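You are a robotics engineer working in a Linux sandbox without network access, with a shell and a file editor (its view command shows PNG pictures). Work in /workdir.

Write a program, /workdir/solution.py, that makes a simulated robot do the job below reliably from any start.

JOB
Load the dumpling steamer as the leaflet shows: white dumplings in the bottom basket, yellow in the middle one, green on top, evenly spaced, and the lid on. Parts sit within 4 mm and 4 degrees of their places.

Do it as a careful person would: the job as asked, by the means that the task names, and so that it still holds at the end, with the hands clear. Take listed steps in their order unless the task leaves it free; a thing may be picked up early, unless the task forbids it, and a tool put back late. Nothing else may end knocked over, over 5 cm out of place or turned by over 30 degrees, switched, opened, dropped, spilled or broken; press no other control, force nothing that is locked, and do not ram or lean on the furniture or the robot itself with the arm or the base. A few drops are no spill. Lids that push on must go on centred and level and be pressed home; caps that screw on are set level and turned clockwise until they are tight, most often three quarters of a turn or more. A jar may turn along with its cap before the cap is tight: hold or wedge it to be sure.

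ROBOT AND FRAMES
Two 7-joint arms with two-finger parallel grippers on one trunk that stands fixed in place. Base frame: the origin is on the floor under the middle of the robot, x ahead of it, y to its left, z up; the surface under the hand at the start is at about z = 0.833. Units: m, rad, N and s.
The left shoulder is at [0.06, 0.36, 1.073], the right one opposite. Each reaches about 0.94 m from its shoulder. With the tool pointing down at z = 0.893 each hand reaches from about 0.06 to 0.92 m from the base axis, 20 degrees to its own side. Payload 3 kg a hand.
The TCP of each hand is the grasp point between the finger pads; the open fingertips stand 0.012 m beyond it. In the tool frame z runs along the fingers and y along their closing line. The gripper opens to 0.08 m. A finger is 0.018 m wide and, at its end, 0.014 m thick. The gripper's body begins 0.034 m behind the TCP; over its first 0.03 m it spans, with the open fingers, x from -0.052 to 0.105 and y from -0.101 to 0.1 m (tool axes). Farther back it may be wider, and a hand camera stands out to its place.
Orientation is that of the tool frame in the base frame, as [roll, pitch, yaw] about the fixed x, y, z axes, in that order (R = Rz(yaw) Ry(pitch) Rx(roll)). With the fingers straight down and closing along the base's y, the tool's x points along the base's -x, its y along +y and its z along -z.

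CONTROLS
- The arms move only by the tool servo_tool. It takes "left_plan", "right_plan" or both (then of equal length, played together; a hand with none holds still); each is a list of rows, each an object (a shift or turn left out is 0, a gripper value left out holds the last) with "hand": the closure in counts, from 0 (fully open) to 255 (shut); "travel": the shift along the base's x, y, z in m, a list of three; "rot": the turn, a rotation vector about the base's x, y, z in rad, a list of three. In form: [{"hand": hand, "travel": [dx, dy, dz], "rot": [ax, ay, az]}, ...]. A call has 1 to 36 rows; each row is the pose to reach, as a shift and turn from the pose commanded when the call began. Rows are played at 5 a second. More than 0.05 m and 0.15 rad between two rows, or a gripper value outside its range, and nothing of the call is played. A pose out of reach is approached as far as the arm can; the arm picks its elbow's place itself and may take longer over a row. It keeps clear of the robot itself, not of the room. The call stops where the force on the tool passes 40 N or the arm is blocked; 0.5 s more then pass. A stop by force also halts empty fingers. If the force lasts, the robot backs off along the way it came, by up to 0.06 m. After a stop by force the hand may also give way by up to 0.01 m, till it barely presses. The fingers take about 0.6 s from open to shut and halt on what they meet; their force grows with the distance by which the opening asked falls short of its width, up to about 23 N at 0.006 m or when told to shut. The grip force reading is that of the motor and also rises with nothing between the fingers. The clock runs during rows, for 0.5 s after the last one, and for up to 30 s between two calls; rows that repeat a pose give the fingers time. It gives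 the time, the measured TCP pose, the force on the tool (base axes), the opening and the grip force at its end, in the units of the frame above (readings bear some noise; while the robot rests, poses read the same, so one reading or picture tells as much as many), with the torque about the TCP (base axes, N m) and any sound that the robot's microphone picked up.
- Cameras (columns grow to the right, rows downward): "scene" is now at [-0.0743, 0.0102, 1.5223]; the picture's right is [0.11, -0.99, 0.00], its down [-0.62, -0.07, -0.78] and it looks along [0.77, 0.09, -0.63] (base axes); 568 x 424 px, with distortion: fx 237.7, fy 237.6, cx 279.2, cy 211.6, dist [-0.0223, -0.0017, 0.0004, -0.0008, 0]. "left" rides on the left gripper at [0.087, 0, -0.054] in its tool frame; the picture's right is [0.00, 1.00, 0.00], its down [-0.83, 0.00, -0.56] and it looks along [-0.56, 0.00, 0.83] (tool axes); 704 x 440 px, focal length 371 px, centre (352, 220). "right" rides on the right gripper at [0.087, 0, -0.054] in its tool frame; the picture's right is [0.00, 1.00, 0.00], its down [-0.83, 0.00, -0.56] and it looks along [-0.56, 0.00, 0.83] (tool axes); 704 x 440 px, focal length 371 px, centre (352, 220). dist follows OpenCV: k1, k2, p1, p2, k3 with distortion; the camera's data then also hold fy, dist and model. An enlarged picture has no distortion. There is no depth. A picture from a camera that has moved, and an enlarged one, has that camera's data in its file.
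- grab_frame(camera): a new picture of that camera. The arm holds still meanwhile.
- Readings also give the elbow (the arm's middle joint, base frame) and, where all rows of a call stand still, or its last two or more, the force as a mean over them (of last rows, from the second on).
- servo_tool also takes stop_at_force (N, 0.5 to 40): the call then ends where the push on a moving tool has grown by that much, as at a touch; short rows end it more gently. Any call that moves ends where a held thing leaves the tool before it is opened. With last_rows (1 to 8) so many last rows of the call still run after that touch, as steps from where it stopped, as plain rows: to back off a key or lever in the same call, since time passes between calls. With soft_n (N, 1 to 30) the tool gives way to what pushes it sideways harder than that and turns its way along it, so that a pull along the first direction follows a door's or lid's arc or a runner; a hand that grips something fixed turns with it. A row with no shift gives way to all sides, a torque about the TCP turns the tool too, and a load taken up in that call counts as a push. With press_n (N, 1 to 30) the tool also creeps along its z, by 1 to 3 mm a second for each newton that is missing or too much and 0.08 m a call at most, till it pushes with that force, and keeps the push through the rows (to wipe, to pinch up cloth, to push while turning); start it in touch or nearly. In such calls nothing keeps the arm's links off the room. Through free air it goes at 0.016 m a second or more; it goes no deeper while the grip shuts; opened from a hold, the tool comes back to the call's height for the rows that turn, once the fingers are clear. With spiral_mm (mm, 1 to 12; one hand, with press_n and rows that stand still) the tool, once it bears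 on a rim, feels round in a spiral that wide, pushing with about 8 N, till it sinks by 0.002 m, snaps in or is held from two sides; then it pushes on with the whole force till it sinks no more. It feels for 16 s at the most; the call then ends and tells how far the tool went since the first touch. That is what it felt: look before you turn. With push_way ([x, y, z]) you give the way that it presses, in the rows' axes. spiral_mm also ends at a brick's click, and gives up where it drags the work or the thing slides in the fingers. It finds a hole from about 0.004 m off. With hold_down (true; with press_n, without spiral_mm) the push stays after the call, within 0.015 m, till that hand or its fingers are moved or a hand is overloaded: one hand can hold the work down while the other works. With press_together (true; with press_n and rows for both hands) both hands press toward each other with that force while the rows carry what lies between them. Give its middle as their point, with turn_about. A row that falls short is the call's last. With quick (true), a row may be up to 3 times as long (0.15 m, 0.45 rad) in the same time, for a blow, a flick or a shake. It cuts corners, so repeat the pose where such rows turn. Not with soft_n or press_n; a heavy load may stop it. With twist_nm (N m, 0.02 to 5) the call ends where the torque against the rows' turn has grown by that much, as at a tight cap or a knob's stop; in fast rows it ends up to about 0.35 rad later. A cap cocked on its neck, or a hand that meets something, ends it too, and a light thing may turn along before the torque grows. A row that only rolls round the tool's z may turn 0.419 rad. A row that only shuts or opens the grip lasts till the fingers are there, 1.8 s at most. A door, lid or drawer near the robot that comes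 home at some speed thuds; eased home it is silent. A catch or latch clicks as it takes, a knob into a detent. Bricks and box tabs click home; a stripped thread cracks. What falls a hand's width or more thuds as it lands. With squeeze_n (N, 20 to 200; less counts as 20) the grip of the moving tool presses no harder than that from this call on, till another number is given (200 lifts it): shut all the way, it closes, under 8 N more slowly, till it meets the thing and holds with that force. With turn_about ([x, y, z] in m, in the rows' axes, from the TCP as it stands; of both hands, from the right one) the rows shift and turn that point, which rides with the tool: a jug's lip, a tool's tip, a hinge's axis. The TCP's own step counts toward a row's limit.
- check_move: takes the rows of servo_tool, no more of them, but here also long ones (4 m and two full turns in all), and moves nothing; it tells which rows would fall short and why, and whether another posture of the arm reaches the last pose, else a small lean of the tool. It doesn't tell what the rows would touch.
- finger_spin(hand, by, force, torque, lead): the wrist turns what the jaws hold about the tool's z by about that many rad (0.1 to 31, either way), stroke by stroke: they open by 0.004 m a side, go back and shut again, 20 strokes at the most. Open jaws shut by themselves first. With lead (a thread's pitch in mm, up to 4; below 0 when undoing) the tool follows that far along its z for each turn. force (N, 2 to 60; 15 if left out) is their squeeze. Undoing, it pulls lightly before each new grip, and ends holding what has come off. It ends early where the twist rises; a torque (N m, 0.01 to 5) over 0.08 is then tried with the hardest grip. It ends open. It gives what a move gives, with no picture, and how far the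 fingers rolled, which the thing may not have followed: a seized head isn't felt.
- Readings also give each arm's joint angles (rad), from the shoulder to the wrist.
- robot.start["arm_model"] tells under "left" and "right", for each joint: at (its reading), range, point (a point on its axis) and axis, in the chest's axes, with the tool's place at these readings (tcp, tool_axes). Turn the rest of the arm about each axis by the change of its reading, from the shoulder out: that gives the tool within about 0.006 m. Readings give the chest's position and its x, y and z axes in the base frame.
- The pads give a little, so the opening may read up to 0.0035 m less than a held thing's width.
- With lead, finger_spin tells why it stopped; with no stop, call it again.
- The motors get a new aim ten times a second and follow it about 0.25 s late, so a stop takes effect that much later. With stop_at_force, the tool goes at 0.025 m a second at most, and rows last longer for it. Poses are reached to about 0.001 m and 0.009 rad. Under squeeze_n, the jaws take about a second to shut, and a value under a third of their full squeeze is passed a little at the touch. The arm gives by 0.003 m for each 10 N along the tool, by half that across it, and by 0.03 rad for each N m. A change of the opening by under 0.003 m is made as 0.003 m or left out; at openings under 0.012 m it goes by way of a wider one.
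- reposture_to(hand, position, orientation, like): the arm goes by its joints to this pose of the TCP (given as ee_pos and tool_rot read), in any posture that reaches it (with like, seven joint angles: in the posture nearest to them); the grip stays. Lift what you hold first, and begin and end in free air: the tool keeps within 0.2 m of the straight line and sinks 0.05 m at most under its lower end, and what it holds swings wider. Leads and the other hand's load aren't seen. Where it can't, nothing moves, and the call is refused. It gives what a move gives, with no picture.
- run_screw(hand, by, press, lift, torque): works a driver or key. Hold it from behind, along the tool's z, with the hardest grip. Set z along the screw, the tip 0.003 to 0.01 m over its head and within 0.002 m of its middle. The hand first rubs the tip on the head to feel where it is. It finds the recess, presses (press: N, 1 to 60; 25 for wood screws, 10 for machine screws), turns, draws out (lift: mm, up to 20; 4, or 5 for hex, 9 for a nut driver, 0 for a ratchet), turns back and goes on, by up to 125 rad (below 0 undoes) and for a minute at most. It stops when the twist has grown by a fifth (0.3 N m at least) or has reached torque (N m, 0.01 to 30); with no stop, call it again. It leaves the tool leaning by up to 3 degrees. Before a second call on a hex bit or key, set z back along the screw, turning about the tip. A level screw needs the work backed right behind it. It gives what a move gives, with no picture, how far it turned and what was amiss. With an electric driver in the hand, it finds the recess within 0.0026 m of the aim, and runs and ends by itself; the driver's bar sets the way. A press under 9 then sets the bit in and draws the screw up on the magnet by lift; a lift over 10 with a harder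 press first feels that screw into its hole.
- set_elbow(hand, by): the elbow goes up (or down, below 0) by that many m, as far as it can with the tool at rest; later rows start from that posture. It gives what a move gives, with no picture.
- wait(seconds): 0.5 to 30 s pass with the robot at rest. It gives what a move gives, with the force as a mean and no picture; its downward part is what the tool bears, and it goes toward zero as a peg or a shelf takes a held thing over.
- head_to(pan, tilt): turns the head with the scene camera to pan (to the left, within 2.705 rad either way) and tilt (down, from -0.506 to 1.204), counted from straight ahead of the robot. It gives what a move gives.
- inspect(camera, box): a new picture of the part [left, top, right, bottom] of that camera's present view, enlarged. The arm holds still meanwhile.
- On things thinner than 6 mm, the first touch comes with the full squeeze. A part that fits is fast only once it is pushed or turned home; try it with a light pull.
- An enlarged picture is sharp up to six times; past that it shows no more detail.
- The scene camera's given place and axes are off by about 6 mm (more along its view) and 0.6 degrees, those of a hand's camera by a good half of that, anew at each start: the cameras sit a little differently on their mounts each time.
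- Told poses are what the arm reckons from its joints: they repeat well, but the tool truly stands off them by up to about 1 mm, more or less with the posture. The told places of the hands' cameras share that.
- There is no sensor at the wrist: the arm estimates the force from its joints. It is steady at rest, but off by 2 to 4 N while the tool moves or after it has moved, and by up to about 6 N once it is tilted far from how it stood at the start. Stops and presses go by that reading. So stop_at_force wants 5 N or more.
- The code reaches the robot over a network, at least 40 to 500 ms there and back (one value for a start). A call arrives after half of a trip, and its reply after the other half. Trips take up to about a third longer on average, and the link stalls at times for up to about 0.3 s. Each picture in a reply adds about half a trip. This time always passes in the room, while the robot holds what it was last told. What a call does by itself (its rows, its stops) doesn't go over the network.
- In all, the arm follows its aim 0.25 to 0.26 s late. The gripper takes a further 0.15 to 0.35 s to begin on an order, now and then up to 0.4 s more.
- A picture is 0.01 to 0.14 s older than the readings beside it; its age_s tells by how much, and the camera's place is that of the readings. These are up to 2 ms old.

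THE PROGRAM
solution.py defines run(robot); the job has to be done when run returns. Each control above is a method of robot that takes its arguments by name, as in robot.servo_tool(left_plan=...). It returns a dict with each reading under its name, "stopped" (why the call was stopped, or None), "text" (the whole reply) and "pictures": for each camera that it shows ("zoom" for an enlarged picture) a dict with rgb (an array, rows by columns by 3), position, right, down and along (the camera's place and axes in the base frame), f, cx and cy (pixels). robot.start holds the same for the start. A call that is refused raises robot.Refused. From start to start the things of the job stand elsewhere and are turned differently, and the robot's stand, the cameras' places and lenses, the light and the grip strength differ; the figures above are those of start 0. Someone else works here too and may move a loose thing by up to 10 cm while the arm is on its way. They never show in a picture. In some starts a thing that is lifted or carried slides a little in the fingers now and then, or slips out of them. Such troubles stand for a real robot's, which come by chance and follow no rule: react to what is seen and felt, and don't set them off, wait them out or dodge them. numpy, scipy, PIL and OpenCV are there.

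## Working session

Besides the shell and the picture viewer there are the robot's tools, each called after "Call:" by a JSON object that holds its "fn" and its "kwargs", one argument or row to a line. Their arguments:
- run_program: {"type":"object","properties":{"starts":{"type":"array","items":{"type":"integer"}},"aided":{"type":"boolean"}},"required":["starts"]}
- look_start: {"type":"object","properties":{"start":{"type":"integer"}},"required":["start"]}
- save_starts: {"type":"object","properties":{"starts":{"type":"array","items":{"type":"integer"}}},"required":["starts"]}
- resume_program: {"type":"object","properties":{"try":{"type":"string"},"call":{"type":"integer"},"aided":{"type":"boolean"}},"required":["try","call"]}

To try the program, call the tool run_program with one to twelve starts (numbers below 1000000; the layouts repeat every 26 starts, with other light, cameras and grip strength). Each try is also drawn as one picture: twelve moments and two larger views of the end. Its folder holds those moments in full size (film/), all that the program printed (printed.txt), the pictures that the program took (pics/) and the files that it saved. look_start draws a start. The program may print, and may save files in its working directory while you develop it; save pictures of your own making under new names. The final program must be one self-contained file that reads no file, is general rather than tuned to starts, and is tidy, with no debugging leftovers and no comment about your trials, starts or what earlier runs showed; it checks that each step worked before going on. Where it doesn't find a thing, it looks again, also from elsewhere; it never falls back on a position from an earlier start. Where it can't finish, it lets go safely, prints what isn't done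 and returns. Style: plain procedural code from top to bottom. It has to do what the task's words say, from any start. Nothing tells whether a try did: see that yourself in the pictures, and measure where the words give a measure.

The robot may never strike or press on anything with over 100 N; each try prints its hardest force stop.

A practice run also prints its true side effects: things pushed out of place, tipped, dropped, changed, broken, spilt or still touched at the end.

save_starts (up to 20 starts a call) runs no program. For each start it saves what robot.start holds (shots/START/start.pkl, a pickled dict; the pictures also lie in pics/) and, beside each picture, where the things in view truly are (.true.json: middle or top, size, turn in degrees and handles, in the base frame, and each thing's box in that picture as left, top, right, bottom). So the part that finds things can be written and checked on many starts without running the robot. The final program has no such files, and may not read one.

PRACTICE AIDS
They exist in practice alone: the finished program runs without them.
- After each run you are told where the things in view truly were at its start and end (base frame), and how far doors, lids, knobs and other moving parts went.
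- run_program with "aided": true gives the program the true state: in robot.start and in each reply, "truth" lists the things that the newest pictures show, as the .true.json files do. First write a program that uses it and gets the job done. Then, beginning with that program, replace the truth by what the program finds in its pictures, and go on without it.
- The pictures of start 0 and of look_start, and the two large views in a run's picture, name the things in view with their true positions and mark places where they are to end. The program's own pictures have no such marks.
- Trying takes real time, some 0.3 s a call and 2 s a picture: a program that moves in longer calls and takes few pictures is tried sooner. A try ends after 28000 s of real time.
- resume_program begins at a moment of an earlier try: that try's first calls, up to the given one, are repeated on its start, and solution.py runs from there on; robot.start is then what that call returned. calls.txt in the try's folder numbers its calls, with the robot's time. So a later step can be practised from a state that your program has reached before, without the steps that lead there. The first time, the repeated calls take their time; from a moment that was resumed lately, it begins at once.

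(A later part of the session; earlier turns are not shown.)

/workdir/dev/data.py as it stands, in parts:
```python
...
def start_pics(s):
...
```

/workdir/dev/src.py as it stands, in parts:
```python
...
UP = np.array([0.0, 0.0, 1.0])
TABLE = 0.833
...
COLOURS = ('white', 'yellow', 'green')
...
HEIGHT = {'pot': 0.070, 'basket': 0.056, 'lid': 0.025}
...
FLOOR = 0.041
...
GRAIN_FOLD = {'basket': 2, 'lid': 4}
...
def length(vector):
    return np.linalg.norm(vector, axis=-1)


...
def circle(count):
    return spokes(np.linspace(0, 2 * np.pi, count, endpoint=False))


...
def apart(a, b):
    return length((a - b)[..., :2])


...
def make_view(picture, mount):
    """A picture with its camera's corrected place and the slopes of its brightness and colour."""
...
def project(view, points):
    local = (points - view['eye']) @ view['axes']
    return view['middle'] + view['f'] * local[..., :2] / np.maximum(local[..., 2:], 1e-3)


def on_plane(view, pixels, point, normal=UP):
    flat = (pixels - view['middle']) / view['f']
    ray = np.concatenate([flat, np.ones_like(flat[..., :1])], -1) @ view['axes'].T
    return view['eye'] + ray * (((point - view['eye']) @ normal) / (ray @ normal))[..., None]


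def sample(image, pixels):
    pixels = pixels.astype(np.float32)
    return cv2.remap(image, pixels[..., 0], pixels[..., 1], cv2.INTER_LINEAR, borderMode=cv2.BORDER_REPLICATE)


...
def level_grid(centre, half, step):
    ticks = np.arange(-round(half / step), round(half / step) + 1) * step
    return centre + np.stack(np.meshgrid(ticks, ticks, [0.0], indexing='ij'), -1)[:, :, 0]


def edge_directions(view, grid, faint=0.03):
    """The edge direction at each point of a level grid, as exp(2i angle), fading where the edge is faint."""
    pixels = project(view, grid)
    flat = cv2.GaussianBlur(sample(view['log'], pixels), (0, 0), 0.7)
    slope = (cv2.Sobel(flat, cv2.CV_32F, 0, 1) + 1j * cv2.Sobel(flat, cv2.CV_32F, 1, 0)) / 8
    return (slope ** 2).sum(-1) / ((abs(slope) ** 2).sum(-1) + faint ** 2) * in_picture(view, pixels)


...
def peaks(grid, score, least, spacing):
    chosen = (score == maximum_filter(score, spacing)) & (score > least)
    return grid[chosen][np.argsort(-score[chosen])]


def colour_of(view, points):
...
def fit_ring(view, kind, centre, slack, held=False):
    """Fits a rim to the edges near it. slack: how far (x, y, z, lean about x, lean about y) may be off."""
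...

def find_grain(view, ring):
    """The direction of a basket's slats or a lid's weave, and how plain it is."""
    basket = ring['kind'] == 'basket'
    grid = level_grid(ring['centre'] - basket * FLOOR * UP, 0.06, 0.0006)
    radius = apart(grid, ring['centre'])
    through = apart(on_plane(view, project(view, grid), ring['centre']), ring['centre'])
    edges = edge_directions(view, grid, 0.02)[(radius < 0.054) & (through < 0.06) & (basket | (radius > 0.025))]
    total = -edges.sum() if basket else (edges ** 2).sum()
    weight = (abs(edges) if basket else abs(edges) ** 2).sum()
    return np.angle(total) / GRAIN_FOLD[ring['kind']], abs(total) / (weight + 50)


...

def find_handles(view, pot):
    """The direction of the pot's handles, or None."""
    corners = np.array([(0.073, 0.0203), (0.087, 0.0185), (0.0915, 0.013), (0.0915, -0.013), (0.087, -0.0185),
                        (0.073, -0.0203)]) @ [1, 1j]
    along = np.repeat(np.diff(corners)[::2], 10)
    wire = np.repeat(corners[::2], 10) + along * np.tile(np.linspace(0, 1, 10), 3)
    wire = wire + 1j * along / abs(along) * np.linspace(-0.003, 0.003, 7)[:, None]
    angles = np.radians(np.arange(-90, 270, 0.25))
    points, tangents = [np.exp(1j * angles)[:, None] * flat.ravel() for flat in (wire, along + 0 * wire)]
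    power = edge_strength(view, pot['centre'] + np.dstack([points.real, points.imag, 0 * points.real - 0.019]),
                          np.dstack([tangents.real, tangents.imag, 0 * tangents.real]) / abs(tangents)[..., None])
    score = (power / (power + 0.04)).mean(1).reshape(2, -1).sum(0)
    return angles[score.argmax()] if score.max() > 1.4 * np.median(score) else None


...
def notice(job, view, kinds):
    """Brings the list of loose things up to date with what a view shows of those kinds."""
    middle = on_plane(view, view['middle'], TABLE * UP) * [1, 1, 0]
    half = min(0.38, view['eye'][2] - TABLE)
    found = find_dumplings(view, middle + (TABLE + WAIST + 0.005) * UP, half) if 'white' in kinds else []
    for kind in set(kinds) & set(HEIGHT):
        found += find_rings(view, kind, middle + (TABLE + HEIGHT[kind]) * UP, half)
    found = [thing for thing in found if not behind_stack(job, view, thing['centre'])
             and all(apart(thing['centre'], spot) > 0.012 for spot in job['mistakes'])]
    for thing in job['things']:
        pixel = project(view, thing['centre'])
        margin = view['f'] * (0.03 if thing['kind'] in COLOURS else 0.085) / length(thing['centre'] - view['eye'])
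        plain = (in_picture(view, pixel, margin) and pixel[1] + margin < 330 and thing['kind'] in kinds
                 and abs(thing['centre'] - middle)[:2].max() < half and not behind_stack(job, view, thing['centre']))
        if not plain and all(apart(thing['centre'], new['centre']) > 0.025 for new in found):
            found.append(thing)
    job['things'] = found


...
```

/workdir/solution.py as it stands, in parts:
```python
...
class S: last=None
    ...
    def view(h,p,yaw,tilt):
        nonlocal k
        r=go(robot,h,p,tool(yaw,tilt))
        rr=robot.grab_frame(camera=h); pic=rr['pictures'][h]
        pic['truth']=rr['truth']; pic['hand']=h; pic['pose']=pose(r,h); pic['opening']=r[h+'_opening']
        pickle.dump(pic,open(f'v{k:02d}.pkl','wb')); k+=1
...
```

```bash
cd /workdir && cat dev/t14.py dev/data.py scratch/mont.py dev/plot.py
```

```text
import sys,pickle,time,numpy as np
sys.path.insert(0,'dev')
import src
from src import *
from multiprocessing import Pool
np.set_printoptions(precision=3,suppress=True,linewidth=200)
V=pickle.load(open('dev/views.pkl','rb'))
def kind_of(t):
    for k in list(HEIGHT)+list(COLOURS):
        if k in t['name']: return k
def work(a):
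    p,m=a; v=make_view(p,m); out=[]; t0=time.time()
    job={'things':[],'stack':[],'mistakes':[]}
    notice(job,v,COLOURS+('basket','lid','pot')); t1=time.time()-t0
    used=set()
    for th in job['things']:
        T=[t for t in p['truth'] if kind_of(t)==th['kind'] and apart(np.array(t['centre']),th['centre'])<0.02]
        if not T: out.append(('false',p['id'],th['kind'],th['centre'],th['support'])); continue
        t=T[0]; used.add(id(t)); e=(th['centre']-t['centre'])[:2]*1e3; g=np.nan
        if th['kind'] in GRAIN_FOLD: g=np.degrees(wrap(th['grain']-np.radians(t['yaw']),2*np.pi/GRAIN_FOLD[th['kind']]))
        if th['kind']=='pot': h=find_handles(v,th); g=np.degrees(h) if h is not None else np.nan
        out.append(('ok',p['id'],th['kind'],length(e),g,length(th['centre']-v['eye']),th['support']))
    for t in p['truth']:
        k=kind_of(t); c=np.array(t['centre']); px=project(v,c)
        if k and id(t) not in used:
            mg=370*(0.03 if k in COLOURS else 0.085)/length(c-v['eye'])
            if in_picture(v,px,mg) and px[1]+mg<330 and length(c-v['eye'])<0.6: out.append(('miss',p['id'],k,c,px))
    if p['hand']=='right':
        D=[t['centre'] for t in job['things'] if t['kind'] in COLOURS]; B=[t for t in p['truth'] if 'board' in t['name']]
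        if D and B:
            b=find_board(v,np.median(D,0)); out.append(('board',p['id'],None if b is None else np.r_[(b['centre']-B[0]['centre'])[:2]*1e3,np.degrees(wrap(b['angle']-np.radians(B[0]['yaw']),np.pi/2))]))
    return out+[('time',t1)]
if __name__=='__main__':
    with Pool(2) as P: R=sum(P.map(work,V),[])
    pickle.dump(R,open('dev/t14.pkl','wb'))
    for r in R:
        if r[0] in('false','miss'): print(r)
    for k in list(HEIGHT)+list(COLOURS):
        a=np.array([r[3:] for r in R if r[0]=='ok' and r[2]==k]); near=a[a[:,2]<0.3]
        print(k,len(a),'err mean/max',a[:,0].mean(),a[:,0].max(),'near',near[:,0].mean(),near[:,0].max(),'ang near',np.nanmean(near[:,1]),np.nanstd(near[:,1]),np.isnan(near[:,1]).sum(),'all',np.nanstd(a[:,1]))
    print('board',[(r[1],r[2]) for r in R if r[0]=='board' and (r[2] is None or abs(r[2]).max()>5)], sum(r[0]=='board' for r in R))
    print('time',np.mean([r[1] for r in R if r[0]=='time']))
import pickle,json,glob,numpy as np
from scipy.spatial.transform import Rotation as Rot
def start_pics(s):
    st=pickle.load(open(f'/workdir/shots/{s}/start.pkl','rb')); out=[]
    for h in ('left','right'):
        p=dict(st['pictures'][h]); p['hand']=h; p['opening']=st[h+'_opening']
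        p['pose']=(np.array(st[h+'_ee_pos']),Rot.from_euler('xyz',st[h+'_tool_rot']).as_matrix())
        T={}
        for f in glob.glob(f'/workdir/shots/{s}/pics/*.true.json'):
            j=json.load(open(f)); j=j if isinstance(j,list) else j.get('things',j)
            for t in j:
                c=t.get('centre',t.get('middle')); t['centre']=c; T[tuple(c)]=t
        p['truth']=list(T.values()); p['id']=f'S{s}{h[0]}'; out.append(p)
    return out
def run13(s):
    P=[pickle.load(open(f'/workdir/runs/013_start{s}/v{k:02d}.pkl','rb')) for k in range(16)]
    T={tuple(t['centre']):t for p in P[:14] for t in p['truth']}
    for k,p in enumerate(P):
        p['id']=f'R{s}v{k}'
        if k<14: p['truth']=list(T.values())
    return P
import sys
from PIL import Image
def mont(files,out,cols=2,rot=0,w=None):
    ims=[Image.open(f).convert('RGB').rotate(rot) for f in files]
    if w: ims=[i.resize((w,int(i.height*w/i.width)),Image.LANCZOS) for i in ims]
    W=max(i.width for i in ims);H=max(i.height for i in ims)
    S=Image.new('RGB',(W*cols,H*((len(ims)+cols-1)//cols)))
    for k,i in enumerate(ims): S.paste(i,((k%cols)*W,(k//cols)*H))
    S.save(out)
if __name__=='__main__':
    mont(sys.argv[5:],sys.argv[1],int(sys.argv[2]),int(sys.argv[3]),int(sys.argv[4]))
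import cv2,numpy as np
def scatter(sets,xr,yr,size=(700,600),step=(0.2,0.2),r=1):
    W,H=size; im=np.full((H,W,3),255,np.uint8)
    X=lambda x:int((x-xr[0])/(xr[1]-xr[0])*W); Y=lambda y:int(H-(y-yr[0])/(yr[1]-yr[0])*H)
    for x in np.arange(np.ceil(xr[0]/step[0])*step[0],xr[1],step[0]): cv2.line(im,(X(x),0),(X(x),H),(220,)*3); cv2.putText(im,'%.3g'%round(x,6),(X(x)+2,H-4),0,0.4,(0,0,0))
    for y in np.arange(np.ceil(yr[0]/step[1])*step[1],yr[1],step[1]): cv2.line(im,(0,Y(y)),(W,Y(y)),(220,)*3); cv2.putText(im,'%.3g'%round(y,6),(2,Y(y)-2),0,0.4,(0,0,0))
    for xs,ys,c in sets:
        for x,y in zip(xs,ys):
            if np.isfinite(x) and np.isfinite(y): cv2.circle(im,(X(x),Y(y)),r,c,-1)
    return im
```

```bash
cd /workdir && sed -n 900,1041p dev/src.py; cat scratch/base.py | head -80; cat solution.py | tail -60
```

```text
        chosen.append(spots[score.argmax()])
        score[apart(spots, chosen[-1]) < 0.035] = -np.inf
    return chosen


def plan_dumpling(job, dumplings, targets, looked_with=None):
    """The next carry: straight to a place if any hand can, else to a spot from which one can."""
    picks = {(hand, i): dumpling_grips(job, hand, dumpling, OPEN['dumpling'])
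             for hand in SIDE for i, dumpling in enumerate(dumplings)}
    others = {**job, 'inside': [d for d in job['inside'] if not any(d is moved for moved in dumplings[:1])]}
    puts = {(hand, j): dumpling_grips(others, hand, {'centre': target, 'axis': UP}, OPEN['release'])
            for hand in SIDE for j, target in enumerate(targets)}
    carries = [[max(({**best_carry(picks[hand, i], puts[hand, j]), 'hand': hand, 'dumpling': dumpling, 'target': target}
                     for hand in SIDE), key=lambda carry: carry['merit'] + 0.002 * (carry['hand'] == looked_with))
                for j, target in enumerate(targets)] for i, dumpling in enumerate(dumplings)]
    merits = np.array([[max(carry['merit'], -1) for carry in row] for row in carries])
    i, j = max(zip(*linear_sum_assignment(-merits)), key=lambda pair: merits[pair])
    if merits[i, j] > -1:
        return {**carries[i][j], 'final': True}
    (hand, i), reachable = max(picks.items(), key=lambda item: item[1][0].max())
    for spot in resting_spots(job, dumplings[i]) if np.isfinite(reachable[0].max()) else ():
        rests = {h: dumpling_grips(job, h, {'centre': spot, 'axis': UP}, OPEN['dumpling']) for h in SIDE}
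        carry = best_carry(reachable, rests[hand])
        onward = max(best_carry(rests[h], grips)['merit'] for (h, _), grips in puts.items())
        if np.isfinite(carry['merit'] + onward):
            return {**carry, 'hand': hand, 'dumpling': dumplings[i], 'target': spot, 'final': False}
    return None


def grip_gently(job, hand):
    """Closes on a dumpling in two small steps, till the pads just bear on it."""
    for touch in (0.037, 0.0362, 0.0355):
        set_opening(job, hand, set_opening(job, hand, touch) - 0.0022)
        job['readings'] = job['robot'].wait(seconds=0.5)
        if job['readings'][hand + '_finger_force'] > 0.6:
            return True
        set_opening(job, hand, OPEN['release'])
    return False


def held_dumpling(job, hand, view, colour, grip):
    """The centre of the held dumpling in the tool frame, or None. grip: where it is expected."""
    here, facing = pose(job, hand)
    fits = [fit_outline([view], here + facing @ grip - sag * UP, UP, [0.0015, 0.0015, 0.003]) for sag in (0.0, 0.004)]
    centre, support = max(fits, key=lambda fit: fit[1])
    if support < 0.3 or colour_of_dumpling(view, centre) != colour:
        return None
    return facing.T @ (centre - here)


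def carry_dumpling(job, plan):
    """Takes a dumpling and sets it down at the plan's target; True if it was let go there."""
    hand, dumpling, grip = plan['hand'], plan['dumpling'], plan['depth'] * UP
    in_basket = any(dumpling is other for other in job['inside'])
    width = OPEN['release'] + 0.002 if in_basket else OPEN['dumpling']
    set_opening(job, hand, width)
    if not travel(job, hand, dumpling['centre'] - plan['pick'] @ grip + 0.05 * UP, plan['pick']):
        return False
    view = look(job, hand)
    slack = [0.01, 0.01, 0.0005 if in_basket else 0.004]
    centre, support = fit_outline([view], dumpling['centre'], dumpling['axis'], slack)
    if support < 0.35 or apart(centre, dumpling['centre']) > 0.006 or colour_of_dumpling(view, centre) != dumpling['kind']:
        return False
    centre, _ = fit_outline([view, dumpling['view']], dumpling['centre'], dumpling['axis'], slack)
    position = centre - plan['pick'] @ grip
    move(job, hand, position + 0.03 * UP, plan['pick'], 0.015)
    if lower(job, hand, position, plan['pick']) > 0.004 or not grip_gently(job, hand):
        let_go(job, hand, width)
        return False
    origin = pose(job, hand)
    job['things'] = [thing for thing in job['things'] if thing is not dumpling]
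    job['inside'] = [thing for thing in job['inside'] if thing is not dumpling]
    job['load'] = [np.r_[grip + plan['put'].T @ (0.011 * UP), 0.02]]
    lift(job, hand, 0.045)
    target, rotation = plan['target'], plan['put']
    there = travel(job, hand, target - rotation @ grip + (0.075 if plan['final'] else 0.03) * UP, rotation)
    view = look(job, hand)
    grip = held_dumpling(job, hand, view, dumpling['kind'], grip)
    if grip is None and job['readings'][hand + '_finger_force'] < 0.5:
        let_go(job, hand, width)
        return plan['final']
    if plan['final']:
        top = job['stack'][-1]['centre']
        rim = fit_ring(view, 'basket', top, [0.004, 0.004, 0.0005, 1e-4, 1e-4])
        there &= rim['support'] > 0.2
        target = target + (rim['centre'] - top) * [1, 1, 0]
    position = target - rotation @ (plan['depth'] * UP if grip is None else grip)
    if there:
        move(job, hand, position + 0.04 * UP if plan['final'] else position + 0.015 * UP, rotation, 0.01)
        if lower(job, hand, position, rotation) < 0.005:
            let_go(job, hand, OPEN['release'])
            return True
        lift(job, hand, 0.04)
    travel(job, hand, origin[0] + 0.045 * UP, origin[1])
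    lower(job, hand, *origin)
    let_go(job, hand, OPEN['release'])
    return plan['final']


def fill_basket(job, colour):
    """Brings three dumplings of a colour to their places in the top basket."""
    for attempt in range(18):
        tolerance = PLACE_TOLERANCE if attempt < 12 else 0.0035
        targets, strays = [], list(job['inside'])
        for place in places(job):
            dumpling = nearest([d for d in strays if d['axis'] is UP], place, tolerance)
            strays = [d for d in strays if d is not dumpling]
            targets += [place] * (dumpling is None)
        if not targets:
            return True
        if strays:
            targets.sort(key=lambda place: apart(place, strays[0]['centre']))
            plan = plan_dumpling(job, strays[:1], targets[:1])
        else:
            plan = survey(job, colour, len(targets)) and plan_dumpling(job, loose(job, colour), targets)
            if plan:
                hand = plan['hand']
                dumpling = look_closely(job, hand, plan['dumpling'])
                plan = dumpling and plan_dumpling(job, [dumpling], [plan['target']] if plan['final'] else targets, hand)
        if plan and (carry_dumpling(job, plan) and plan['final'] or strays):
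            if look_at_stack(job, plan['hand']) is None:
                return False
    return False


# ---------------------------------------------------------------- the job

def run(robot):
    job = {'robot': robot, 'readings': robot.start, 'mounts': {}, 'busy': set(SIDE), 'load': [],
           'things': [], 'mistakes': [], 'board': None, 'stack': [], 'handles': None, 'inside': [], 'front': None}
    steps = [(stack_part, 'basket'), (fill_basket, 'white'), (stack_part, 'basket'), (fill_basket, 'yellow'),
             (stack_part, 'basket'), (fill_basket, 'green'), (stack_part, 'lid')]
    if calibrate(job, 'left') and calibrate(job, 'right') and find_pot(job):
        survey(job, 'basket', 3)
        survey(job, 'lid', 1)
        job['front'] = min(thing['centre'][0] - (0.019 if thing['kind'] in COLOURS else 0.072)
                           for thing in job['things'] + job['stack'])
        while steps and steps[0][0](job, steps[0][1]):
            steps.pop(0)
    for hand in list(job['busy']):
        park(job, hand)
    print('Not done: ' + ', '.join(what for _, what in steps) if steps else 'The steamer is loaded.')
import numpy as np, json, pickle
from scipy.spatial.transform import Rotation as Rot
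from PIL import Image
DOWN = np.diag([-1.0, 1.0, -1.0])
def pose(r, h):
    return np.array(r[h+'_ee_pos']), Rot.from_euler('xyz', r[h+'_tool_rot']).as_matrix()
def Rz(a): return Rot.from_euler('z', a).as_matrix()
def Ry(a): return Rot.from_euler('y', a).as_matrix()
def Rx(a): return Rot.from_euler('x', a).as_matrix()
class S: last=None
def go(robot, h, p, R, step=0.04, hand=None, **kw):
    p0, R0 = pose(S.last, h)
    d = np.array(p)-p0; rv = Rot.from_matrix(R@R0.T).as_rotvec()
    n = int(max(1, np.ceil(np.linalg.norm(d)/step), np.ceil(np.linalg.norm(rv)/0.13)))
    rows=[{'travel':(d*(i+1)/n).tolist(),'rot':(rv*(i+1)/n).tolist()} for i in range(n)]
    if hand is not None:
        for r in rows: r['hand']=hand
    r = robot.servo_tool(**{h+'_plan':rows}, **kw)
    S.last=r
    print(h, 'go', np.round(p,4), '->', r[h+'_ee_pos'], r[h+'_tool_rot'], r['stopped'], list(r.get('pictures',{}).keys()), r['time_s'])
    return r
def proj(pic,P):
    d=np.array(P)-pic['position']; z=d@pic['along']
    return pic['cx']+pic['f']*(d@pic['right'])/z, pic['cy']+pic['f']*(d@pic['down'])/z
def zoom(robot,cam,pic,P,w,name):
    W,H=(568,424) if cam=='scene' else (704,440)
    u,v=proj(pic,P); h=w*H/W
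    l=float(np.clip(u-w/2,0,W-w)); t=float(np.clip(v-h/2,0,H-h))
    r=robot.inspect(camera=cam,box=[int(l),int(t),int(l+w),int(t+h)])
    z=r['pictures']['zoom']; Image.fromarray(z['rgb']).save(name+'.png'); pickle.dump(z,open(name+'.pkl','wb'))
    return z
def snap(robot,cam,name,show=None):
    r=robot.grab_frame(camera=cam); pic=r['pictures'][cam]
    pic['reply']={k:v for k,v in r.items() if k!='pictures'}
    Image.fromarray(pic['rgb']).save(name+'.png'); pickle.dump(pic,open(name+'.pkl','wb'))
    if show: print('   truth',[(t['name'],t['centre'],t['yaw'],t['tilt'],t['foot_top_z']) for t in r['truth'] if show in t['name']])
    return pic
def grip(robot,h,c,rows=3,**kw):
    r=robot.servo_tool(**{h+'_plan':[{'hand':c}]*rows},**kw); S.last=r
    print(h,'grip',c,'asked %.4f'%(0.08*(1-c/255)),'->',r[h+'_opening'],r[h+'_finger_force'],r[h+'_wrist_force'],r['stopped'],r['time_s'])
    return r
def tool(yaw,tilt=0.0): return Rz(yaw)@Ry(-tilt)@DOWN
def snap(robot,cam,name,show=None):
    r=robot.grab_frame(camera=cam); pic=r['pictures'][cam]
    pic['reply']={k:v for k,v in r.items() if k!='pictures'}
    Image.fromarray(pic['rgb']).save(name+'.png'); pickle.dump(pic,open(name+'.pkl','wb'))
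    if show: print('   truth',[(t['name'],t['centre'],t['yaw'],t['tilt'],t['foot_top_z']) for t in r['truth'] if show in t['name']])
    return pic
def grip(robot,h,c,rows=3,**kw):
    r=robot.servo_tool(**{h+'_plan':[{'hand':c}]*rows},**kw); S.last=r
    print(h,'grip',c,'asked %.4f'%(0.08*(1-c/255)),'->',r[h+'_opening'],r[h+'_finger_force'],r[h+'_wrist_force'],r['stopped'],r['time_s'])
    return r
def tool(yaw,tilt=0.0): return Rz(yaw)@Ry(-tilt)@DOWN
def run(robot):
    S.last=robot.start
    pot=np.array([0.76,0.065,0.868])
    for t in robot.start['truth']:
        if 'bamboo basket' in t['name'] and t['centre'][0]<0.72: pot=np.array(t['centre'])+[0.095,-0.165,0]
    k=0
    def view(h,p,yaw,tilt):
        nonlocal k
        r=go(robot,h,p,tool(yaw,tilt))
        rr=robot.grab_frame(camera=h); pic=rr['pictures'][h]
        pic['truth']=rr['truth']; pic['hand']=h; pic['pose']=pose(r,h); pic['opening']=r[h+'_opening']
        pickle.dump(pic,open(f'v{k:02d}.pkl','wb')); k+=1
    def fingers(h):
        for n,box in (('a',[70,320,262,440]),('b',[442,320,634,440])):
            z=robot.inspect(camera=h,box=box)['pictures']['zoom']; z['pose']=pose(S.last,h); pickle.dump(z,open(f'f_{h}_{n}.pkl','wb'))
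    y=pot[1]
    go(robot,'right',[0.5,-0.4,1.15],DOWN)
    h='left'
    view(h,[0.55,y+0.17,1.18],0,0); fingers(h)
    view(h,[0.66,y+0.0,1.08],0,0)
    view(h,[0.66,y+0.17,1.02],0,0)
    view(h,[0.66,y+0.10,1.06],-1.2,0)
    view(h,[0.66,y+0.10,1.06],-2.2,0)
    view(h,[0.68,y+0.15,1.10],-3.1,0)
    go(robot,h,[0.68,y+0.15,1.10],tool(-1.5))
    view(h,[0.70,y+0.28,1.03],0.9,0)
    go(robot,h,[0.5,0.42,1.15],DOWN)
    h='right'
    view(h,[0.58,y-0.24,1.18],0,0); fingers(h)
    view(h,[0.65,y-0.22,1.0],0,0)
    view(h,[0.70,y-0.22,0.99],-1.0,0)
    view(h,[0.68,y-0.18,1.0],1.3,0)
    view(h,[0.68,y-0.22,1.0],2.4,0)
    view(h,[0.70,y-0.22,1.05],3.2,0)
    r=robot.check_move(right_plan=[{'travel':[0.05,0,0]},{'travel':[0.3,0,0]}]); print(r)
    lid=[t for t in robot.start['truth'] if 'lid' in t['name']][0]['centre']
    az=np.arctan2(lid[1]+0.36,lid[0]-0.06)
    R=Rz(az)@Ry(-0.8)@Rz(np.pi)@DOWN
    view(h,[lid[0]-0.03,lid[1],0.98],az+np.pi,-0.8)
    r=go(robot,h,[lid[0]-0.004,lid[1],0.92],R,step=0.02,hand=130)
    r=go(robot,h,[lid[0]-0.004,lid[1],0.873],R,step=0.01,stop_at_force=10); print(r['text'])
    grip(robot,h,255,1)
    view(h,[lid[0]-0.004,lid[1],0.90],az+np.pi,-0.8)
    view(h,[lid[0]-0.04,lid[1],0.98],az+np.pi,-0.8)
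    print([t for t in robot.grab_frame(camera='scene')['truth'] if 'lid' in t['name']], S.last['text'])
    r=go(robot,h,[lid[0]-0.004,lid[1],0.90],R,step=0.02)
    r=go(robot,h,[lid[0]-0.004,lid[1],0.873],R,step=0.01,stop_at_force=10)
    grip(robot,h,130,1)
    r=go(robot,h,[lid[0]-0.01,lid[1],0.95],R,step=0.02)
```

View /workdir/start0/pics/000_scene.png

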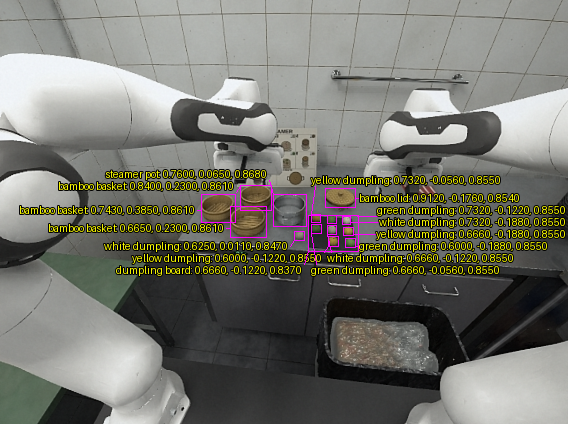

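```bash
cd /workdir && export OMP_NUM_THREADS=1 OPENBLAS_NUM_THREADS=1 && cat > dev/t15.py <<'E'
import sys,pickle,time,numpy as np
sys.path.insert(0,'dev')
from src import *
from multiprocessing import Pool
np.set_printoptions(precision=2,suppress=True,linewidth=200)
V=pickle.load(open('dev/views.pkl','rb'))
def kind_of(t):
    for k in list(HEIGHT)+list(COLOURS):
        if k in t['name']: return k
def feats(view,ring):
    out=[]
    for depth in (0,FLOOR):
        grid=level_grid(ring['centre']-depth*UP,0.06,0.0006)
        radius=apart(grid,ring['centre']); through=apart(on_plane(view,project(view,grid),ring['centre']),ring['centre'])
        m=(radius<0.054)&(through<0.06)&((depth>0)|(radius>0.025))
        e=edge_directions(view,grid,0.02)[m]
        out+=[abs(e.sum())/(abs(e).sum()+50),abs((e**2).sum())/((abs(e)**2).sum()+50)]
    col=np.median(sample(view['log'],project(view,ring['centre']+0.069*circle(40)).reshape(1,-1,2))[0],0)
    col2=np.median(sample(view['log'],project(view,ring['centre']+0.05*circle(40)).reshape(1,-1,2))[0],0)
    return out+[col[0]-col[2],col2[0]-col2[2],col2[1]]
def work(a):
    p,m=a; v=make_view(p,m); out=[]
    middle=on_plane(v,v['middle'],TABLE*UP)*[1,1,0]; half=min(0.38,v['eye'][2]-TABLE)
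    for kind in HEIGHT:
        centre=middle+(TABLE+HEIGHT[kind])*UP
        step=0.0015
        grid = level_grid(centre, half + 0.075, step)
        edges = edge_directions(v, grid)
        spot = level_grid(np.zeros(3), 0.075, step) @ [1, 1j, 0]
        band = np.exp(2j * np.angle(spot)) * (abs(abs(spot) - 0.069) < 0.0045)
        score = sum(cv2.filter2D(part(edges), -1, part(band), borderType=cv2.BORDER_CONSTANT) for part in (np.real, np.imag)) / abs(band).sum()
        for guess in peaks(grid, score * (abs(grid - centre).max(-1) < half), 0.3, 15)[:8]:
            ring = fit_ring(v, kind, guess, [0.02, 0.02, 0.005, 1e-4, 1e-4])
            if ring['support'] < 0.3 or abs(ring['centre'][2] - centre[2]) > 0.012: continue
            T=[t for t in p['truth'] if kind_of(t)==kind and apart(np.array(t['centre']),ring['centre'])<0.01]
            near=min([t for t in p['truth'] if kind_of(t) in HEIGHT],key=lambda t:apart(np.array(t['centre']),ring['centre']))
            out.append((p['id'],kind,bool(T),kind_of(near),np.array([ring['support'],(ring['centre'][2]-centre[2])*1e3,length(ring['centre']-v['eye'])]+feats(v,ring))))
    return out
if __name__=='__main__':
    with Pool(2) as P: R=sum(P.map(work,V),[])
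    pickle.dump(R,open('dev/t15.pkl','wb'))
    print('support dz dist top2 top4 floor2 floor4 rimRB inRB inG')
    for kind in HEIGHT:
        for ok in (True,False):
            for near in HEIGHT:
                a=np.array([r[4] for r in R if r[1]==kind and r[2]==ok and r[3]==near])
                if len(a):
                    print(kind,ok,near,len(a))
                    for q in (0,3,50,97,100): print('    ',q,np.percentile(a,q,axis=0))
E
time python dev/t15.py
```

```text
support dz dist top2 top4 floor2 floor4 rimRB inRB inG
pot True pot 89
     0 [ 0.41 -7.74  0.26  0.01  0.05  0.03  0.07 -0.02 -0.06 -0.59]
     3 [ 0.43 -3.37  0.27  0.08  0.06  0.07  0.09 -0.02 -0.05 -0.46]
     50 [ 0.67 -0.32  0.37  0.35  0.22  0.15  0.24  0.01 -0.02 -0.04]
     97 [0.93 2.18 0.6  0.58 0.62 0.54 0.44 0.03 0.01 0.15]
     100 [0.98 3.27 0.62 0.71 0.66 0.61 0.55 0.09 0.01 0.2 ]
pot False pot 3
     0 [ 0.3  -5.79  0.36  0.23  0.09  0.21  0.04  0.01 -0.04 -1.18]
     3 [ 0.3  -5.44  0.37  0.23  0.09  0.22  0.05  0.01 -0.04 -1.11]
     50 [ 0.31 -0.03  0.4   0.26  0.14  0.28  0.21  0.03 -0.01 -0.05]
     97 [0.35 1.26 0.51 0.3  0.26 0.29 0.25 0.06 0.08 0.1 ]
     100 [0.35 1.34 0.52 0.3  0.26 0.29 0.25 0.06 0.09 0.11]
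pot False basket 176
     0 [  0.3  -10.49   0.18   0.18   0.03   0.02   0.06  -0.05  -0.06  -1.15]
     3 [ 0.3  -5.83  0.2   0.27  0.13  0.32  0.13  0.03 -0.02 -0.77]
     50 [ 0.47 -1.17  0.38  0.52  0.41  0.73  0.62  0.3   0.58 -0.38]
     97 [0.61 3.21 0.56 0.64 0.57 0.81 0.73 0.58 0.63 0.15]
     100 [0.93 5.18 0.64 0.66 0.66 0.87 0.81 0.69 0.64 0.32]
pot False lid 36
     0 [ 0.3  -6.58  0.29  0.02  0.04  0.01  0.02  0.02  0.06 -0.84]
     3 [ 0.3  -5.62  0.35  0.02  0.07  0.07  0.03  0.02  0.08 -0.67]
     50 [ 0.32 -1.65  0.5   0.1   0.16  0.16  0.13  0.15  0.55  0.08]
     97 [0.38 3.99 0.63 0.41 0.3  0.36 0.24 0.35 0.61 0.18]
     100 [0.39 4.16 0.69 0.58 0.35 0.63 0.48 0.57 0.61 0.2 ]
basket True basket 164
     0 [ 0.34 -6.17  0.19  0.12  0.1   0.44  0.26 -0.02  0.01 -0.98]
     3 [ 0.42 -4.71  0.21  0.32  0.29  0.6   0.48  0.42  0.4  -0.78]
     50 [ 0.9  -0.25  0.37  0.57  0.47  0.77  0.68  0.48  0.59 -0.36]
     97 [ 1.    1.48  0.54  0.68  0.59  0.85  0.78  0.52  0.64 -0.15]
     100 [1.   2.08 0.68 0.79 0.68 0.89 0.84 0.55 0.66 0.27]
basket False pot 84
     0 [ 0.3  -4.12  0.28  0.09  0.01  0.03  0.03 -0.07 -0.08 -1.57]
     3 [ 0.3  -3.5   0.28  0.12  0.03  0.04  0.04 -0.04 -0.05 -0.77]
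     50 [ 0.47  1.45  0.39  0.34  0.18  0.16  0.24 -0.   -0.02 -0.02]
     97 [0.63 9.39 0.63 0.56 0.43 0.36 0.48 0.02 0.07 0.14]
     100 [ 0.82 11.72  0.65  0.68  0.63  0.62  0.57  0.11  0.47  0.24]
basket False basket 84
     0 [ 0.3  -7.02  0.21  0.06  0.01  0.03  0.06 -0.02 -0.06 -0.85]
     3 [ 0.3  -6.54  0.26  0.2   0.09  0.25  0.13 -0.01 -0.02 -0.61]
     50 [ 0.36 -1.39  0.42  0.5   0.35  0.62  0.4   0.5   0.56 -0.42]
     97 [0.54 5.78 0.59 0.63 0.56 0.74 0.55 0.57 0.61 0.18]
     100 [0.77 8.94 0.69 0.65 0.67 0.78 0.7  0.58 0.63 0.48]
basket False lid 55
     0 [  0.3  -11.93   0.25   0.02   0.04   0.01   0.02  -0.04  -0.01  -0.71]
     3 [  0.3  -10.58   0.31   0.05   0.05   0.03   0.04  -0.02   0.07  -0.69]
     50 [ 0.38 -5.53  0.56  0.14  0.18  0.09  0.14  0.19  0.55  0.11]
     97 [0.53 3.29 0.66 0.39 0.3  0.3  0.28 0.56 0.6  0.27]
     100 [0.56 5.49 0.68 0.45 0.32 0.52 0.44 0.59 0.61 0.31]
lid True lid 58
     0 [ 0.3  -3.95  0.21  0.02  0.07  0.01  0.03  0.33  0.37 -0.08]
     3 [ 0.33 -2.57  0.22  0.04  0.11  0.01  0.09  0.38  0.44 -0.07]
     50 [0.73 1.83 0.58 0.14 0.21 0.1  0.19 0.48 0.56 0.11]
     97 [1.   4.08 0.69 0.37 0.5  0.28 0.45 0.58 0.6  0.21]
     100 [1.   5.56 0.72 0.42 0.51 0.34 0.48 0.59 0.61 0.31]
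lid False pot 69
     0 [ 0.3  -9.95  0.21  0.03  0.01  0.01  0.01 -0.06 -0.06 -0.83]
     3 [ 0.3  -9.12  0.3   0.05  0.02  0.02  0.04 -0.06 -0.06 -0.54]
     50 [ 0.34 -0.63  0.36  0.18  0.14  0.17  0.21 -0.02 -0.02 -0.06]
     97 [0.53 4.02 0.63 0.38 0.36 0.73 0.47 0.02 0.16 0.22]
     100 [0.55 4.65 0.65 0.41 0.42 0.8  0.61 0.05 0.42 0.68]
lid False basket 235
     0 [  0.3  -10.42   0.22   0.17   0.02   0.16   0.12  -0.06  -0.07  -0.96]
     3 [ 0.3  -8.63  0.24  0.45  0.27  0.45  0.24  0.22  0.37 -0.65]
     50 [ 0.37  0.26  0.42  0.61  0.49  0.76  0.63  0.55  0.56 -0.33]
     97 [ 0.67  7.6   0.58  0.74  0.66  0.85  0.78  0.63  0.63 -0.02]
     100 [ 0.72 11.45  0.66  0.79  0.69  0.88  0.82  0.65  0.64  0.24]
lid False lid 41
     0 [ 0.3  -4.22  0.22  0.01  0.03  0.04  0.02 -0.1   0.01 -0.77]
     3 [ 0.3  -3.86  0.26  0.02  0.03  0.07  0.04 -0.03  0.07 -0.57]
     50 [0.34 0.08 0.46 0.08 0.13 0.25 0.11 0.17 0.53 0.03]
     97 [0.45 7.76 0.67 0.26 0.38 0.46 0.39 0.44 0.6  0.17]
     100 [0.52 9.98 0.69 0.39 0.55 0.47 0.48 0.6  0.62 0.25]
real	1m13.065s
user	2m17.523s
sys	0m1.512s
```

```bash
cd /workdir && export OMP_NUM_THREADS=1 OPENBLAS_NUM_THREADS=1 && python - <<'E'
import re
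s=open('dev/src.py').read()
a=s.index('def find_grain'); b=s.index('def find_handles')
new='''def find_grain(view, kind, centre):
    """The direction of a basket's slats or a lid's weave, and how plain it is."""
    basket = kind == 'basket'
    grid = level_grid(centre - basket * FLOOR * UP, 0.06, 0.0006)
    radius = apart(grid, centre)
    through = apart(on_plane(view, project(view, grid), centre), centre)
    edges = edge_directions(view, grid, 0.02)[(radius < 0.054) & (through < 0.06) & (basket | (radius > 0.025))]
    total = -edges.sum() if basket else (edges ** 2).sum()
    weight = (abs(edges) if basket else abs(edges) ** 2).sum()
    return np.angle(total) / GRAIN_FOLD[kind], abs(total) / (weight + 50)


def kind_of_ring(view, centre):
    """Tells the steel pot from bamboo by its colour, and a basket from the lid by its slats."""
    if colour_of(view, centre + 0.055 * circle(40)) in ('white', 'grey'):
        return 'pot'
    return 'basket' if find_grain(view, 'basket', centre)[1] > 0.36 else 'lid'


def distinct(rings):
    """The rings, the plainest first, without those that overlap a plainer one."""
    rings = sorted(rings, key=lambda ring: -ring['support'])
    return [ring for i, ring in enumerate(rings) if all(apart(ring['centre'], r['centre']) > 0.1 for r in rings[:i])]


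def find_rings(view, kind, centre, half, lean=1e-4):
    """All rims of that kind at about the height of centre and within half of it."""
    step = 0.0015
    grid = level_grid(centre, half + 0.075, step)
    edges = edge_directions(view, grid)
    spot = level_grid(np.zeros(3), 0.075, step) @ [1, 1j, 0]
    band = np.exp(2j * np.angle(spot)) * (abs(abs(spot) - 0.069) < 0.0045)
    score = sum(cv2.filter2D(part(edges), -1, part(band), borderType=cv2.BORDER_CONSTANT)
                for part in (np.real, np.imag)) / abs(band).sum()
    rings = []
    for guess in peaks(grid, score * (abs(grid - centre).max(-1) < half), 0.3, 15)[:8]:
        ring = fit_ring(view, kind, guess, [0.02, 0.02, 0.005, lean, lean])
        if ring['support'] > 0.45 and abs(ring['centre'] - centre)[2] < 0.008 and kind_of_ring(view, ring['centre']) == kind:
            rings.append({**ring, 'grain': find_grain(view, kind, ring['centre'])[0] if kind in GRAIN_FOLD else None})
    return distinct(rings)


'''
s=s[:a]+new+s[b:]
s=s.replace('''    for kind in set(kinds) & set(HEIGHT):
        found += find_rings(view, kind, middle + (TABLE + HEIGHT[kind]) * UP, half)
''','''    found += distinct([ring for kind in HEIGHT if kind in kinds
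                       for ring in find_rings(view, kind, middle + (TABLE + HEIGHT[kind]) * UP, half)])
''')
open('dev/src.py','w').write(s)
E
python dev/t14.py; python - <<'E'
import pickle,numpy as np
R=pickle.load(open('/workdir/dev/t14.pkl','rb'))
print([(r[1],round(r[4],1),round(r[5],2)) for r in R if r[0]=='ok' and r[2]=='pot'])
print([(r[1],round(r[4],1),round(r[5],2)) for r in R if r[0]=='ok' and r[2]=='lid'])
E
```

```text
('false', 'S1l', 'white', array([0.693, 0.002, 0.846]), np.float64(0.45))
('false', 'S2l', 'pot', array([0.76 , 0.014, 0.899]), np.float64(0.7583333333333333))
('false', 'S2r', 'pot', array([0.761, 0.014, 0.903]), np.float64(0.7166666666666667))
('false', 'S6l', 'pot', array([ 0.761, -0.039,  0.898]), np.float64(0.7))
('false', 'S6r', 'pot', array([ 0.759, -0.034,  0.904]), np.float64(0.5416666666666666))
('false', 'S7l', 'white', array([ 0.709, -0.001,  0.843]), np.float64(0.4166666666666667))
('false', 'S10l', 'white', array([0.699, 0.053, 0.85 ]), np.float64(0.43333333333333335))
('false', 'S11l', 'white', array([ 0.704, -0.054,  0.849]), np.float64(0.4166666666666667))
('false', 'S17l', 'white', array([ 1.176, -0.131,  0.848]), np.float64(0.4166666666666667))
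('false', 'S20r', 'white', array([ 0.409, -0.332,  0.851]), np.float64(0.4666666666666667))
('false', 'S21l', 'white', array([0.699, 0.055, 0.851]), np.float64(0.6))
('false', 'R4v4', 'white', array([0.676, 0.139, 0.845]), np.float64(0.45))
('false', 'R7v4', 'white', array([ 0.678, -0.01 ,  0.839]), np.float64(0.45))
('miss', 'R14v10', 'white', array([ 0.585, -0.045,  0.851]), array([531.006, 204.138]))
('miss', 'R24v1', 'white', array([ 0.825, -0.351,  0.847]), array([ 42.238, 268.702]))
('false', 'R24v4', 'white', array([ 0.673, -0.061,  0.844]), np.float64(0.4666666666666667))
pot 82 err mean/max 1.5116354244884167 4.350828226897413 near 1.9097056579809386 3.937715761112022 ang near -6.269230769230769 20.784022510476078 2 all 10.455676953481086
basket 158 err mean/max 1.6055049534343349 4.771054404808659 near 1.8101580389230167 4.033933681478375 ang near -0.42661439010369184 0.8801805840588706 0 all 1.62436210870979
lid 55 err mean/max 3.4620262124015393 9.534534837988275 near 1.3983804232293222 2.5941333085130647 ang near -0.3065987262608771 0.32593115816003176 0 all 8.646355923378495
white 260 err mean/max 2.697410772450738 11.585639152405736 near 1.4242281776587618 4.02806813304488 ang near nan nan 54 all nan
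yellow 271 err mean/max 2.7201329900010958 11.576234372498005 near 1.2263374199812715 3.2221429167404265 ang near nan nan 75 all nan
green 273 err mean/max 3.3575684410208155 11.372600669511888 near 1.3054014211117984 4.402603740886277 ang near nan nan 72 all nan
board [('S1r', array([-7.132,  0.172,  3.   ])), ('S4r', None), ('S8r', array([-6.167,  0.85 ,  1.   ])), ('S9r', None), ('S11r', None), ('S12r', None), ('S14r', array([-5.616, -1.269,  1.   ])), ('S17r', array([-6.007,  0.65 ,  2.   ])), ('S23r', None), ('R1v10', None), ('R1v11', None), ('R1v12', None), ('R4v9', None), ('R4v10', None), ('R4v11', None), ('R4v12', None), ('R7v9', None), ('R7v10', None), ('R7v11', None), ('R7v12', None), ('R14v9', None), ('R14v10', None), ('R14v11', None), ('R14v12', None), ('R21v9', None), ('R21v10', None), ('R21v11', None), ('R21v12', None), ('R24v9', None), ('R24v10', None), ('R24v11', None), ('R24v12', None)] 61
time 1.0085011668065016
[('S0l', np.float64(0.8), np.float64(0.43)), ('S0r', np.float64(0.5), np.float64(0.52)), ('S1l', np.float64(0.0), np.float64(0.35)), ('S1r', np.float64(-1.5), np.float64(0.61)), ('S3l', np.float64(0.5), np.float64(0.35)), ('S4l', np.float64(0.0), np.float64(0.39)), ('S4r', np.float64(-1.5), np.float64(0.58)), ('S5l', np.float64(-0.5), np.float64(0.48)), ('S7l', np.float64(0.0), np.float64(0.34)), ('S7r', nan, np.float64(0.59)), ('S8l', np.float64(-0.8), np.float64(0.38)), ('S9l', np.float64(-1.0), np.float64(0.46)), ('S10l', np.float64(0.0), np.float64(0.39)), ('S11l', np.float64(-1.0), np.float64(0.48)), ('S11r', nan, np.float64(0.58)), ('S12l', np.float64(-1.2), np.float64(0.37)), ('S13l', np.float64(-0.2), np.float64(0.37)), ('S14l', np.float64(-1.0), np.float64(0.41)), ('S15l', np.float64(-0.2), np.float64(0.45)), ('S15r', np.float64(0.2), np.float64(0.57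)), ('S16l', np.float64(-1.0), np.float64(0.43)), ('S16r', np.float64(-1.0), np.float64(0.57)), ('S17l', np.float64(-1.0), np.float64(0.4)), ('S17r', np.float64(2.0), np.float64(0.62)), ('S18l', np.float64(-0.5), np.float64(0.49)), ('S18r', np.float64(-2.0), np.float64(0.53)), ('S19l', np.float64(0.0), np.float64(0.48)), ('S20l', np.float64(-0.2), np.float64(0.41)), ('S20r', np.float64(-1.8), np.float64(0.6)), ('S21l', np.float64(0.5), np.float64(0.36)), ('S21r', np.float64(0.8), np.float64(0.56)), ('S22l', np.float64(0.2), np.float64(0.37)), ('S23l', np.float64(-0.8), np.float64(0.4)), ('S24l', np.float64(-0.2), np.float64(0.4)), ('S24r', np.float64(0.5), np.float64(0.59)), ('S25l', np.float64(-0.2), np.float64(0.37)), ('R1v0', np.float64(-0.8), np.float64(0.46)), ('R1v1', np.float64(0.8), np.float64(0.29)), ('R1v2', np.float64(-0.5), np.float64(0.29)), ('R1v3', np.float64(0.0), np.float64(0.3)), ('R1v4', nan, np.float64(0.26)), ('R1v7', np.float64(-0.2), np.float64(0.49)), ('R1v10', np.float64(-2.8), np.float64(0.33)), ('R1v11', np.float64(-23.8), np.float64(0.32)), ('R4v0', np.float64(-0.8), np.float64(0.47)), ('R4v1', np.float64(-0.8), np.float64(0.29)), ('R4v2', np.float64(-0.2), np.float64(0.3)), ('R4v3', np.float64(-0.5), np.float64(0.31)), ('R4v4', np.float64(-0.5), np.float64(0.28)), ('R4v7', np.float64(0.0), np.float64(0.49)), ('R4v10', np.float64(-1.5), np.float64(0.32)), ('R7v0', np.float64(-0.2), np.float64(0.47)), ('R7v1', np.float64(-1.0), np.float64(0.29)), ('R7v2', np.float64(0.0), np.float64(0.3)), ('R7v3', np.float64(0.2), np.float64(0.3)), ('R7v4', np.float64(-78.2), np.float64(0.27)), ('R7v7', np.float64(-0.2), np.float64(0.49)), ('R7v10', np.float64(-2.0), np.float64(0.32)), ('R7v11', np.float64(-31.5), np.float64(0.32)), ('R14v0', np.float64(-0.5),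 np.float64(0.48)), ('R14v1', np.float64(-0.8), np.float64(0.3)), ('R14v2', np.float64(0.0), np.float64(0.31)), ('R14v3', np.float64(0.5), np.float64(0.31)), ('R14v4', np.float64(-0.5), np.float64(0.27)), ('R14v7', np.float64(1.0), np.float64(0.49)), ('R14v10', np.float64(-2.0), np.float64(0.32)), ('R14v11', np.float64(-25.2), np.float64(0.31)), ('R21v0', np.float64(-0.8), np.float64(0.47)), ('R21v1', np.float64(0.0), np.float64(0.29)), ('R21v2', np.float64(-0.8), np.float64(0.3)), ('R21v3', np.float64(0.2), np.float64(0.31)), ('R21v4', nan, np.float64(0.27)), ('R21v7', np.float64(0.0), np.float64(0.49)), ('R21v10', np.float64(-2.5), np.float64(0.32)), ('R21v11', np.float64(-27.5), np.float64(0.32)), ('R24v0', np.float64(-0.8), np.float64(0.48)), ('R24v1', np.float64(-0.5), np.float64(0.3)), ('R24v2', np.float64(-0.2), np.float64(0.31)), ('R24v3', np.float64(0.2), np.float64(0.31)), ('R24v4', np.float64(-0.2), np.float64(0.28)), ('R24v7', np.float64(0.0), np.float64(0.48)), ('R24v10', np.float64(-1.2), np.float64(0.31))]
[('S0r', np.float64(4.9), np.float64(0.55)), ('S1l', np.float64(0.6), np.float64(0.61)), ('S1r', np.float64(-12.8), np.float64(0.7)), ('S2r', np.float64(12.1), np.float64(0.64)), ('S3r', np.float64(-6.7), np.float64(0.6)), ('S4l', np.float64(-2.0), np.float64(0.58)), ('S4r', np.float64(1.6), np.float64(0.6)), ('S5r', np.float64(-0.9), np.float64(0.5)), ('S6r', np.float64(4.0), np.float64(0.63)), ('S8l', np.float64(-4.4), np.float64(0.59)), ('S8r', np.float64(-1.8), np.float64(0.56)), ('S9r', np.float64(-9.9), np.float64(0.59)), ('S10l', np.float64(0.1), np.float64(0.57)), ('S10r', np.float64(6.0), np.float64(0.54)), ('S11l', np.float64(6.0), np.float64(0.69)), ('S11r', np.float64(-22.2), np.float64(0.65)), ('S12l', np.float64(-2.4), np.float64(0.57)), ('S12r',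 np.float64(1.5), np.float64(0.54)), ('S13r', np.float64(6.8), np.float64(0.68)), ('S14r', np.float64(-15.0), np.float64(0.68)), ('S15r', np.float64(-8.2), np.float64(0.62)), ('S16r', np.float64(-9.5), np.float64(0.62)), ('S17l', np.float64(-3.5), np.float64(0.57)), ('S17r', np.float64(2.4), np.float64(0.65)), ('S18r', np.float64(9.2), np.float64(0.6)), ('S19r', np.float64(10.5), np.float64(0.58)), ('S20r', np.float64(-6.6), np.float64(0.66)), ('S21r', np.float64(3.0), np.float64(0.65)), ('S22r', np.float64(8.4), np.float64(0.61)), ('S23l', np.float64(-1.2), np.float64(0.6)), ('S24l', np.float64(-3.2), np.float64(0.65)), ('S24r', np.float64(-0.6), np.float64(0.68)), ('S25r', np.float64(8.4), np.float64(0.55)), ('R1v7', np.float64(-10.4), np.float64(0.6)), ('R1v13', np.float64(-1.0), np.float64(0.23)), ('R4v1', np.float64(-3.5), np.float64(0.46)), ('R4v3', np.float64(6.1), np.float64(0.54)), ('R4v7', np.float64(-0.5), np.float64(0.54)), ('R4v8', np.float64(0.0), np.float64(0.37)), ('R4v9', np.float64(-0.0), np.float64(0.3)), ('R4v13', np.float64(-0.4), np.float64(0.22)), ('R7v7', np.float64(2.8), np.float64(0.56)), ('R7v8', np.float64(1.8), np.float64(0.4)), ('R7v9', np.float64(-3.1), np.float64(0.33)), ('R7v13', np.float64(-0.0), np.float64(0.22)), ('R14v1', np.float64(13.0), np.float64(0.55)), ('R14v7', np.float64(-4.2), np.float64(0.6)), ('R14v13', np.float64(-0.2), np.float64(0.22)), ('R21v0', np.float64(-30.6), np.float64(0.72)), ('R21v3', np.float64(17.2), np.float64(0.56)), ('R21v7', np.float64(-0.3), np.float64(0.59)), ('R21v13', np.float64(-0.1), np.float64(0.22)), ('R24v7', np.float64(-0.5), np.float64(0.58)), ('R24v9', np.float64(-25.3), np.float64(0.36)), ('R24v13', np.float64(-0.2), np.float64(0.21))]/workdir/dev/t14.py:40: RuntimeWarning: Mean of empty slice
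  print(k,len(a),'err mean/max',a[:,0].mean(),a[:,0].max(),'near',near[:,0].mean(),near[:,0].max(),'ang near',np.nanmean(near[:,1]),np.nanstd(near[:,1]),np.isnan(near[:,1]).sum(),'all',np.nanstd(a[:,1]))
numpy/lib/_nanfunctions_impl.py:2015: RuntimeWarning: Degrees of freedom <= 0 for slice.
  var = nanvar(a, axis=axis, dtype=dtype, out=out, ddof=ddof,
```

```bash
cd /workdir && python - <<'E'
import sys,pickle
sys.path.insert(0,'dev')
import data
for s in (2,6):
    print([(t['name'],t['centre']) for t in data.start_pics(s)[0]['truth'] if 'dumpling' not in t['name']])
print(data.start_pics(6)[0]['truth'][0])
E
ls shots/2/pics; python scratch/mont.py /tmp/m.png 2 180 704 shots/2/pics/000_left.png shots/6/pics/000_left.png shots/21/pics/000_left.png shots/20/pics/000_right.png
```

```text
[('bamboo basket', [0.665, 0.18, 0.861]), ('bamboo basket', [0.84, 0.18, 0.861]), ('bamboo basket', [0.752, 0.333, 0.861]), ('bamboo lid', [0.937, -0.3, 0.854])]
[('bamboo basket', [0.665, 0.13, 0.861]), ('bamboo basket', [0.867, 0.13, 0.861]), ('bamboo basket', [0.759, 0.282, 0.861]), ('bamboo lid', [0.977, -0.294, 0.854])]
{'name': 'bamboo basket', 'centre': [0.665, 0.13, 0.861], 'size': [0.144, 0.144, 0.056], 'yaw': -90.0, 'tilt': 0, 'foot_top_z': [0.833, 0.889], 'box': [365, 276, 476, 373]}
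000_left.json
000_left.png
000_left.true.json
000_right.json
000_right.png
000_right.true.json
000_scene.json
000_scene.png
000_scene.true.json
```

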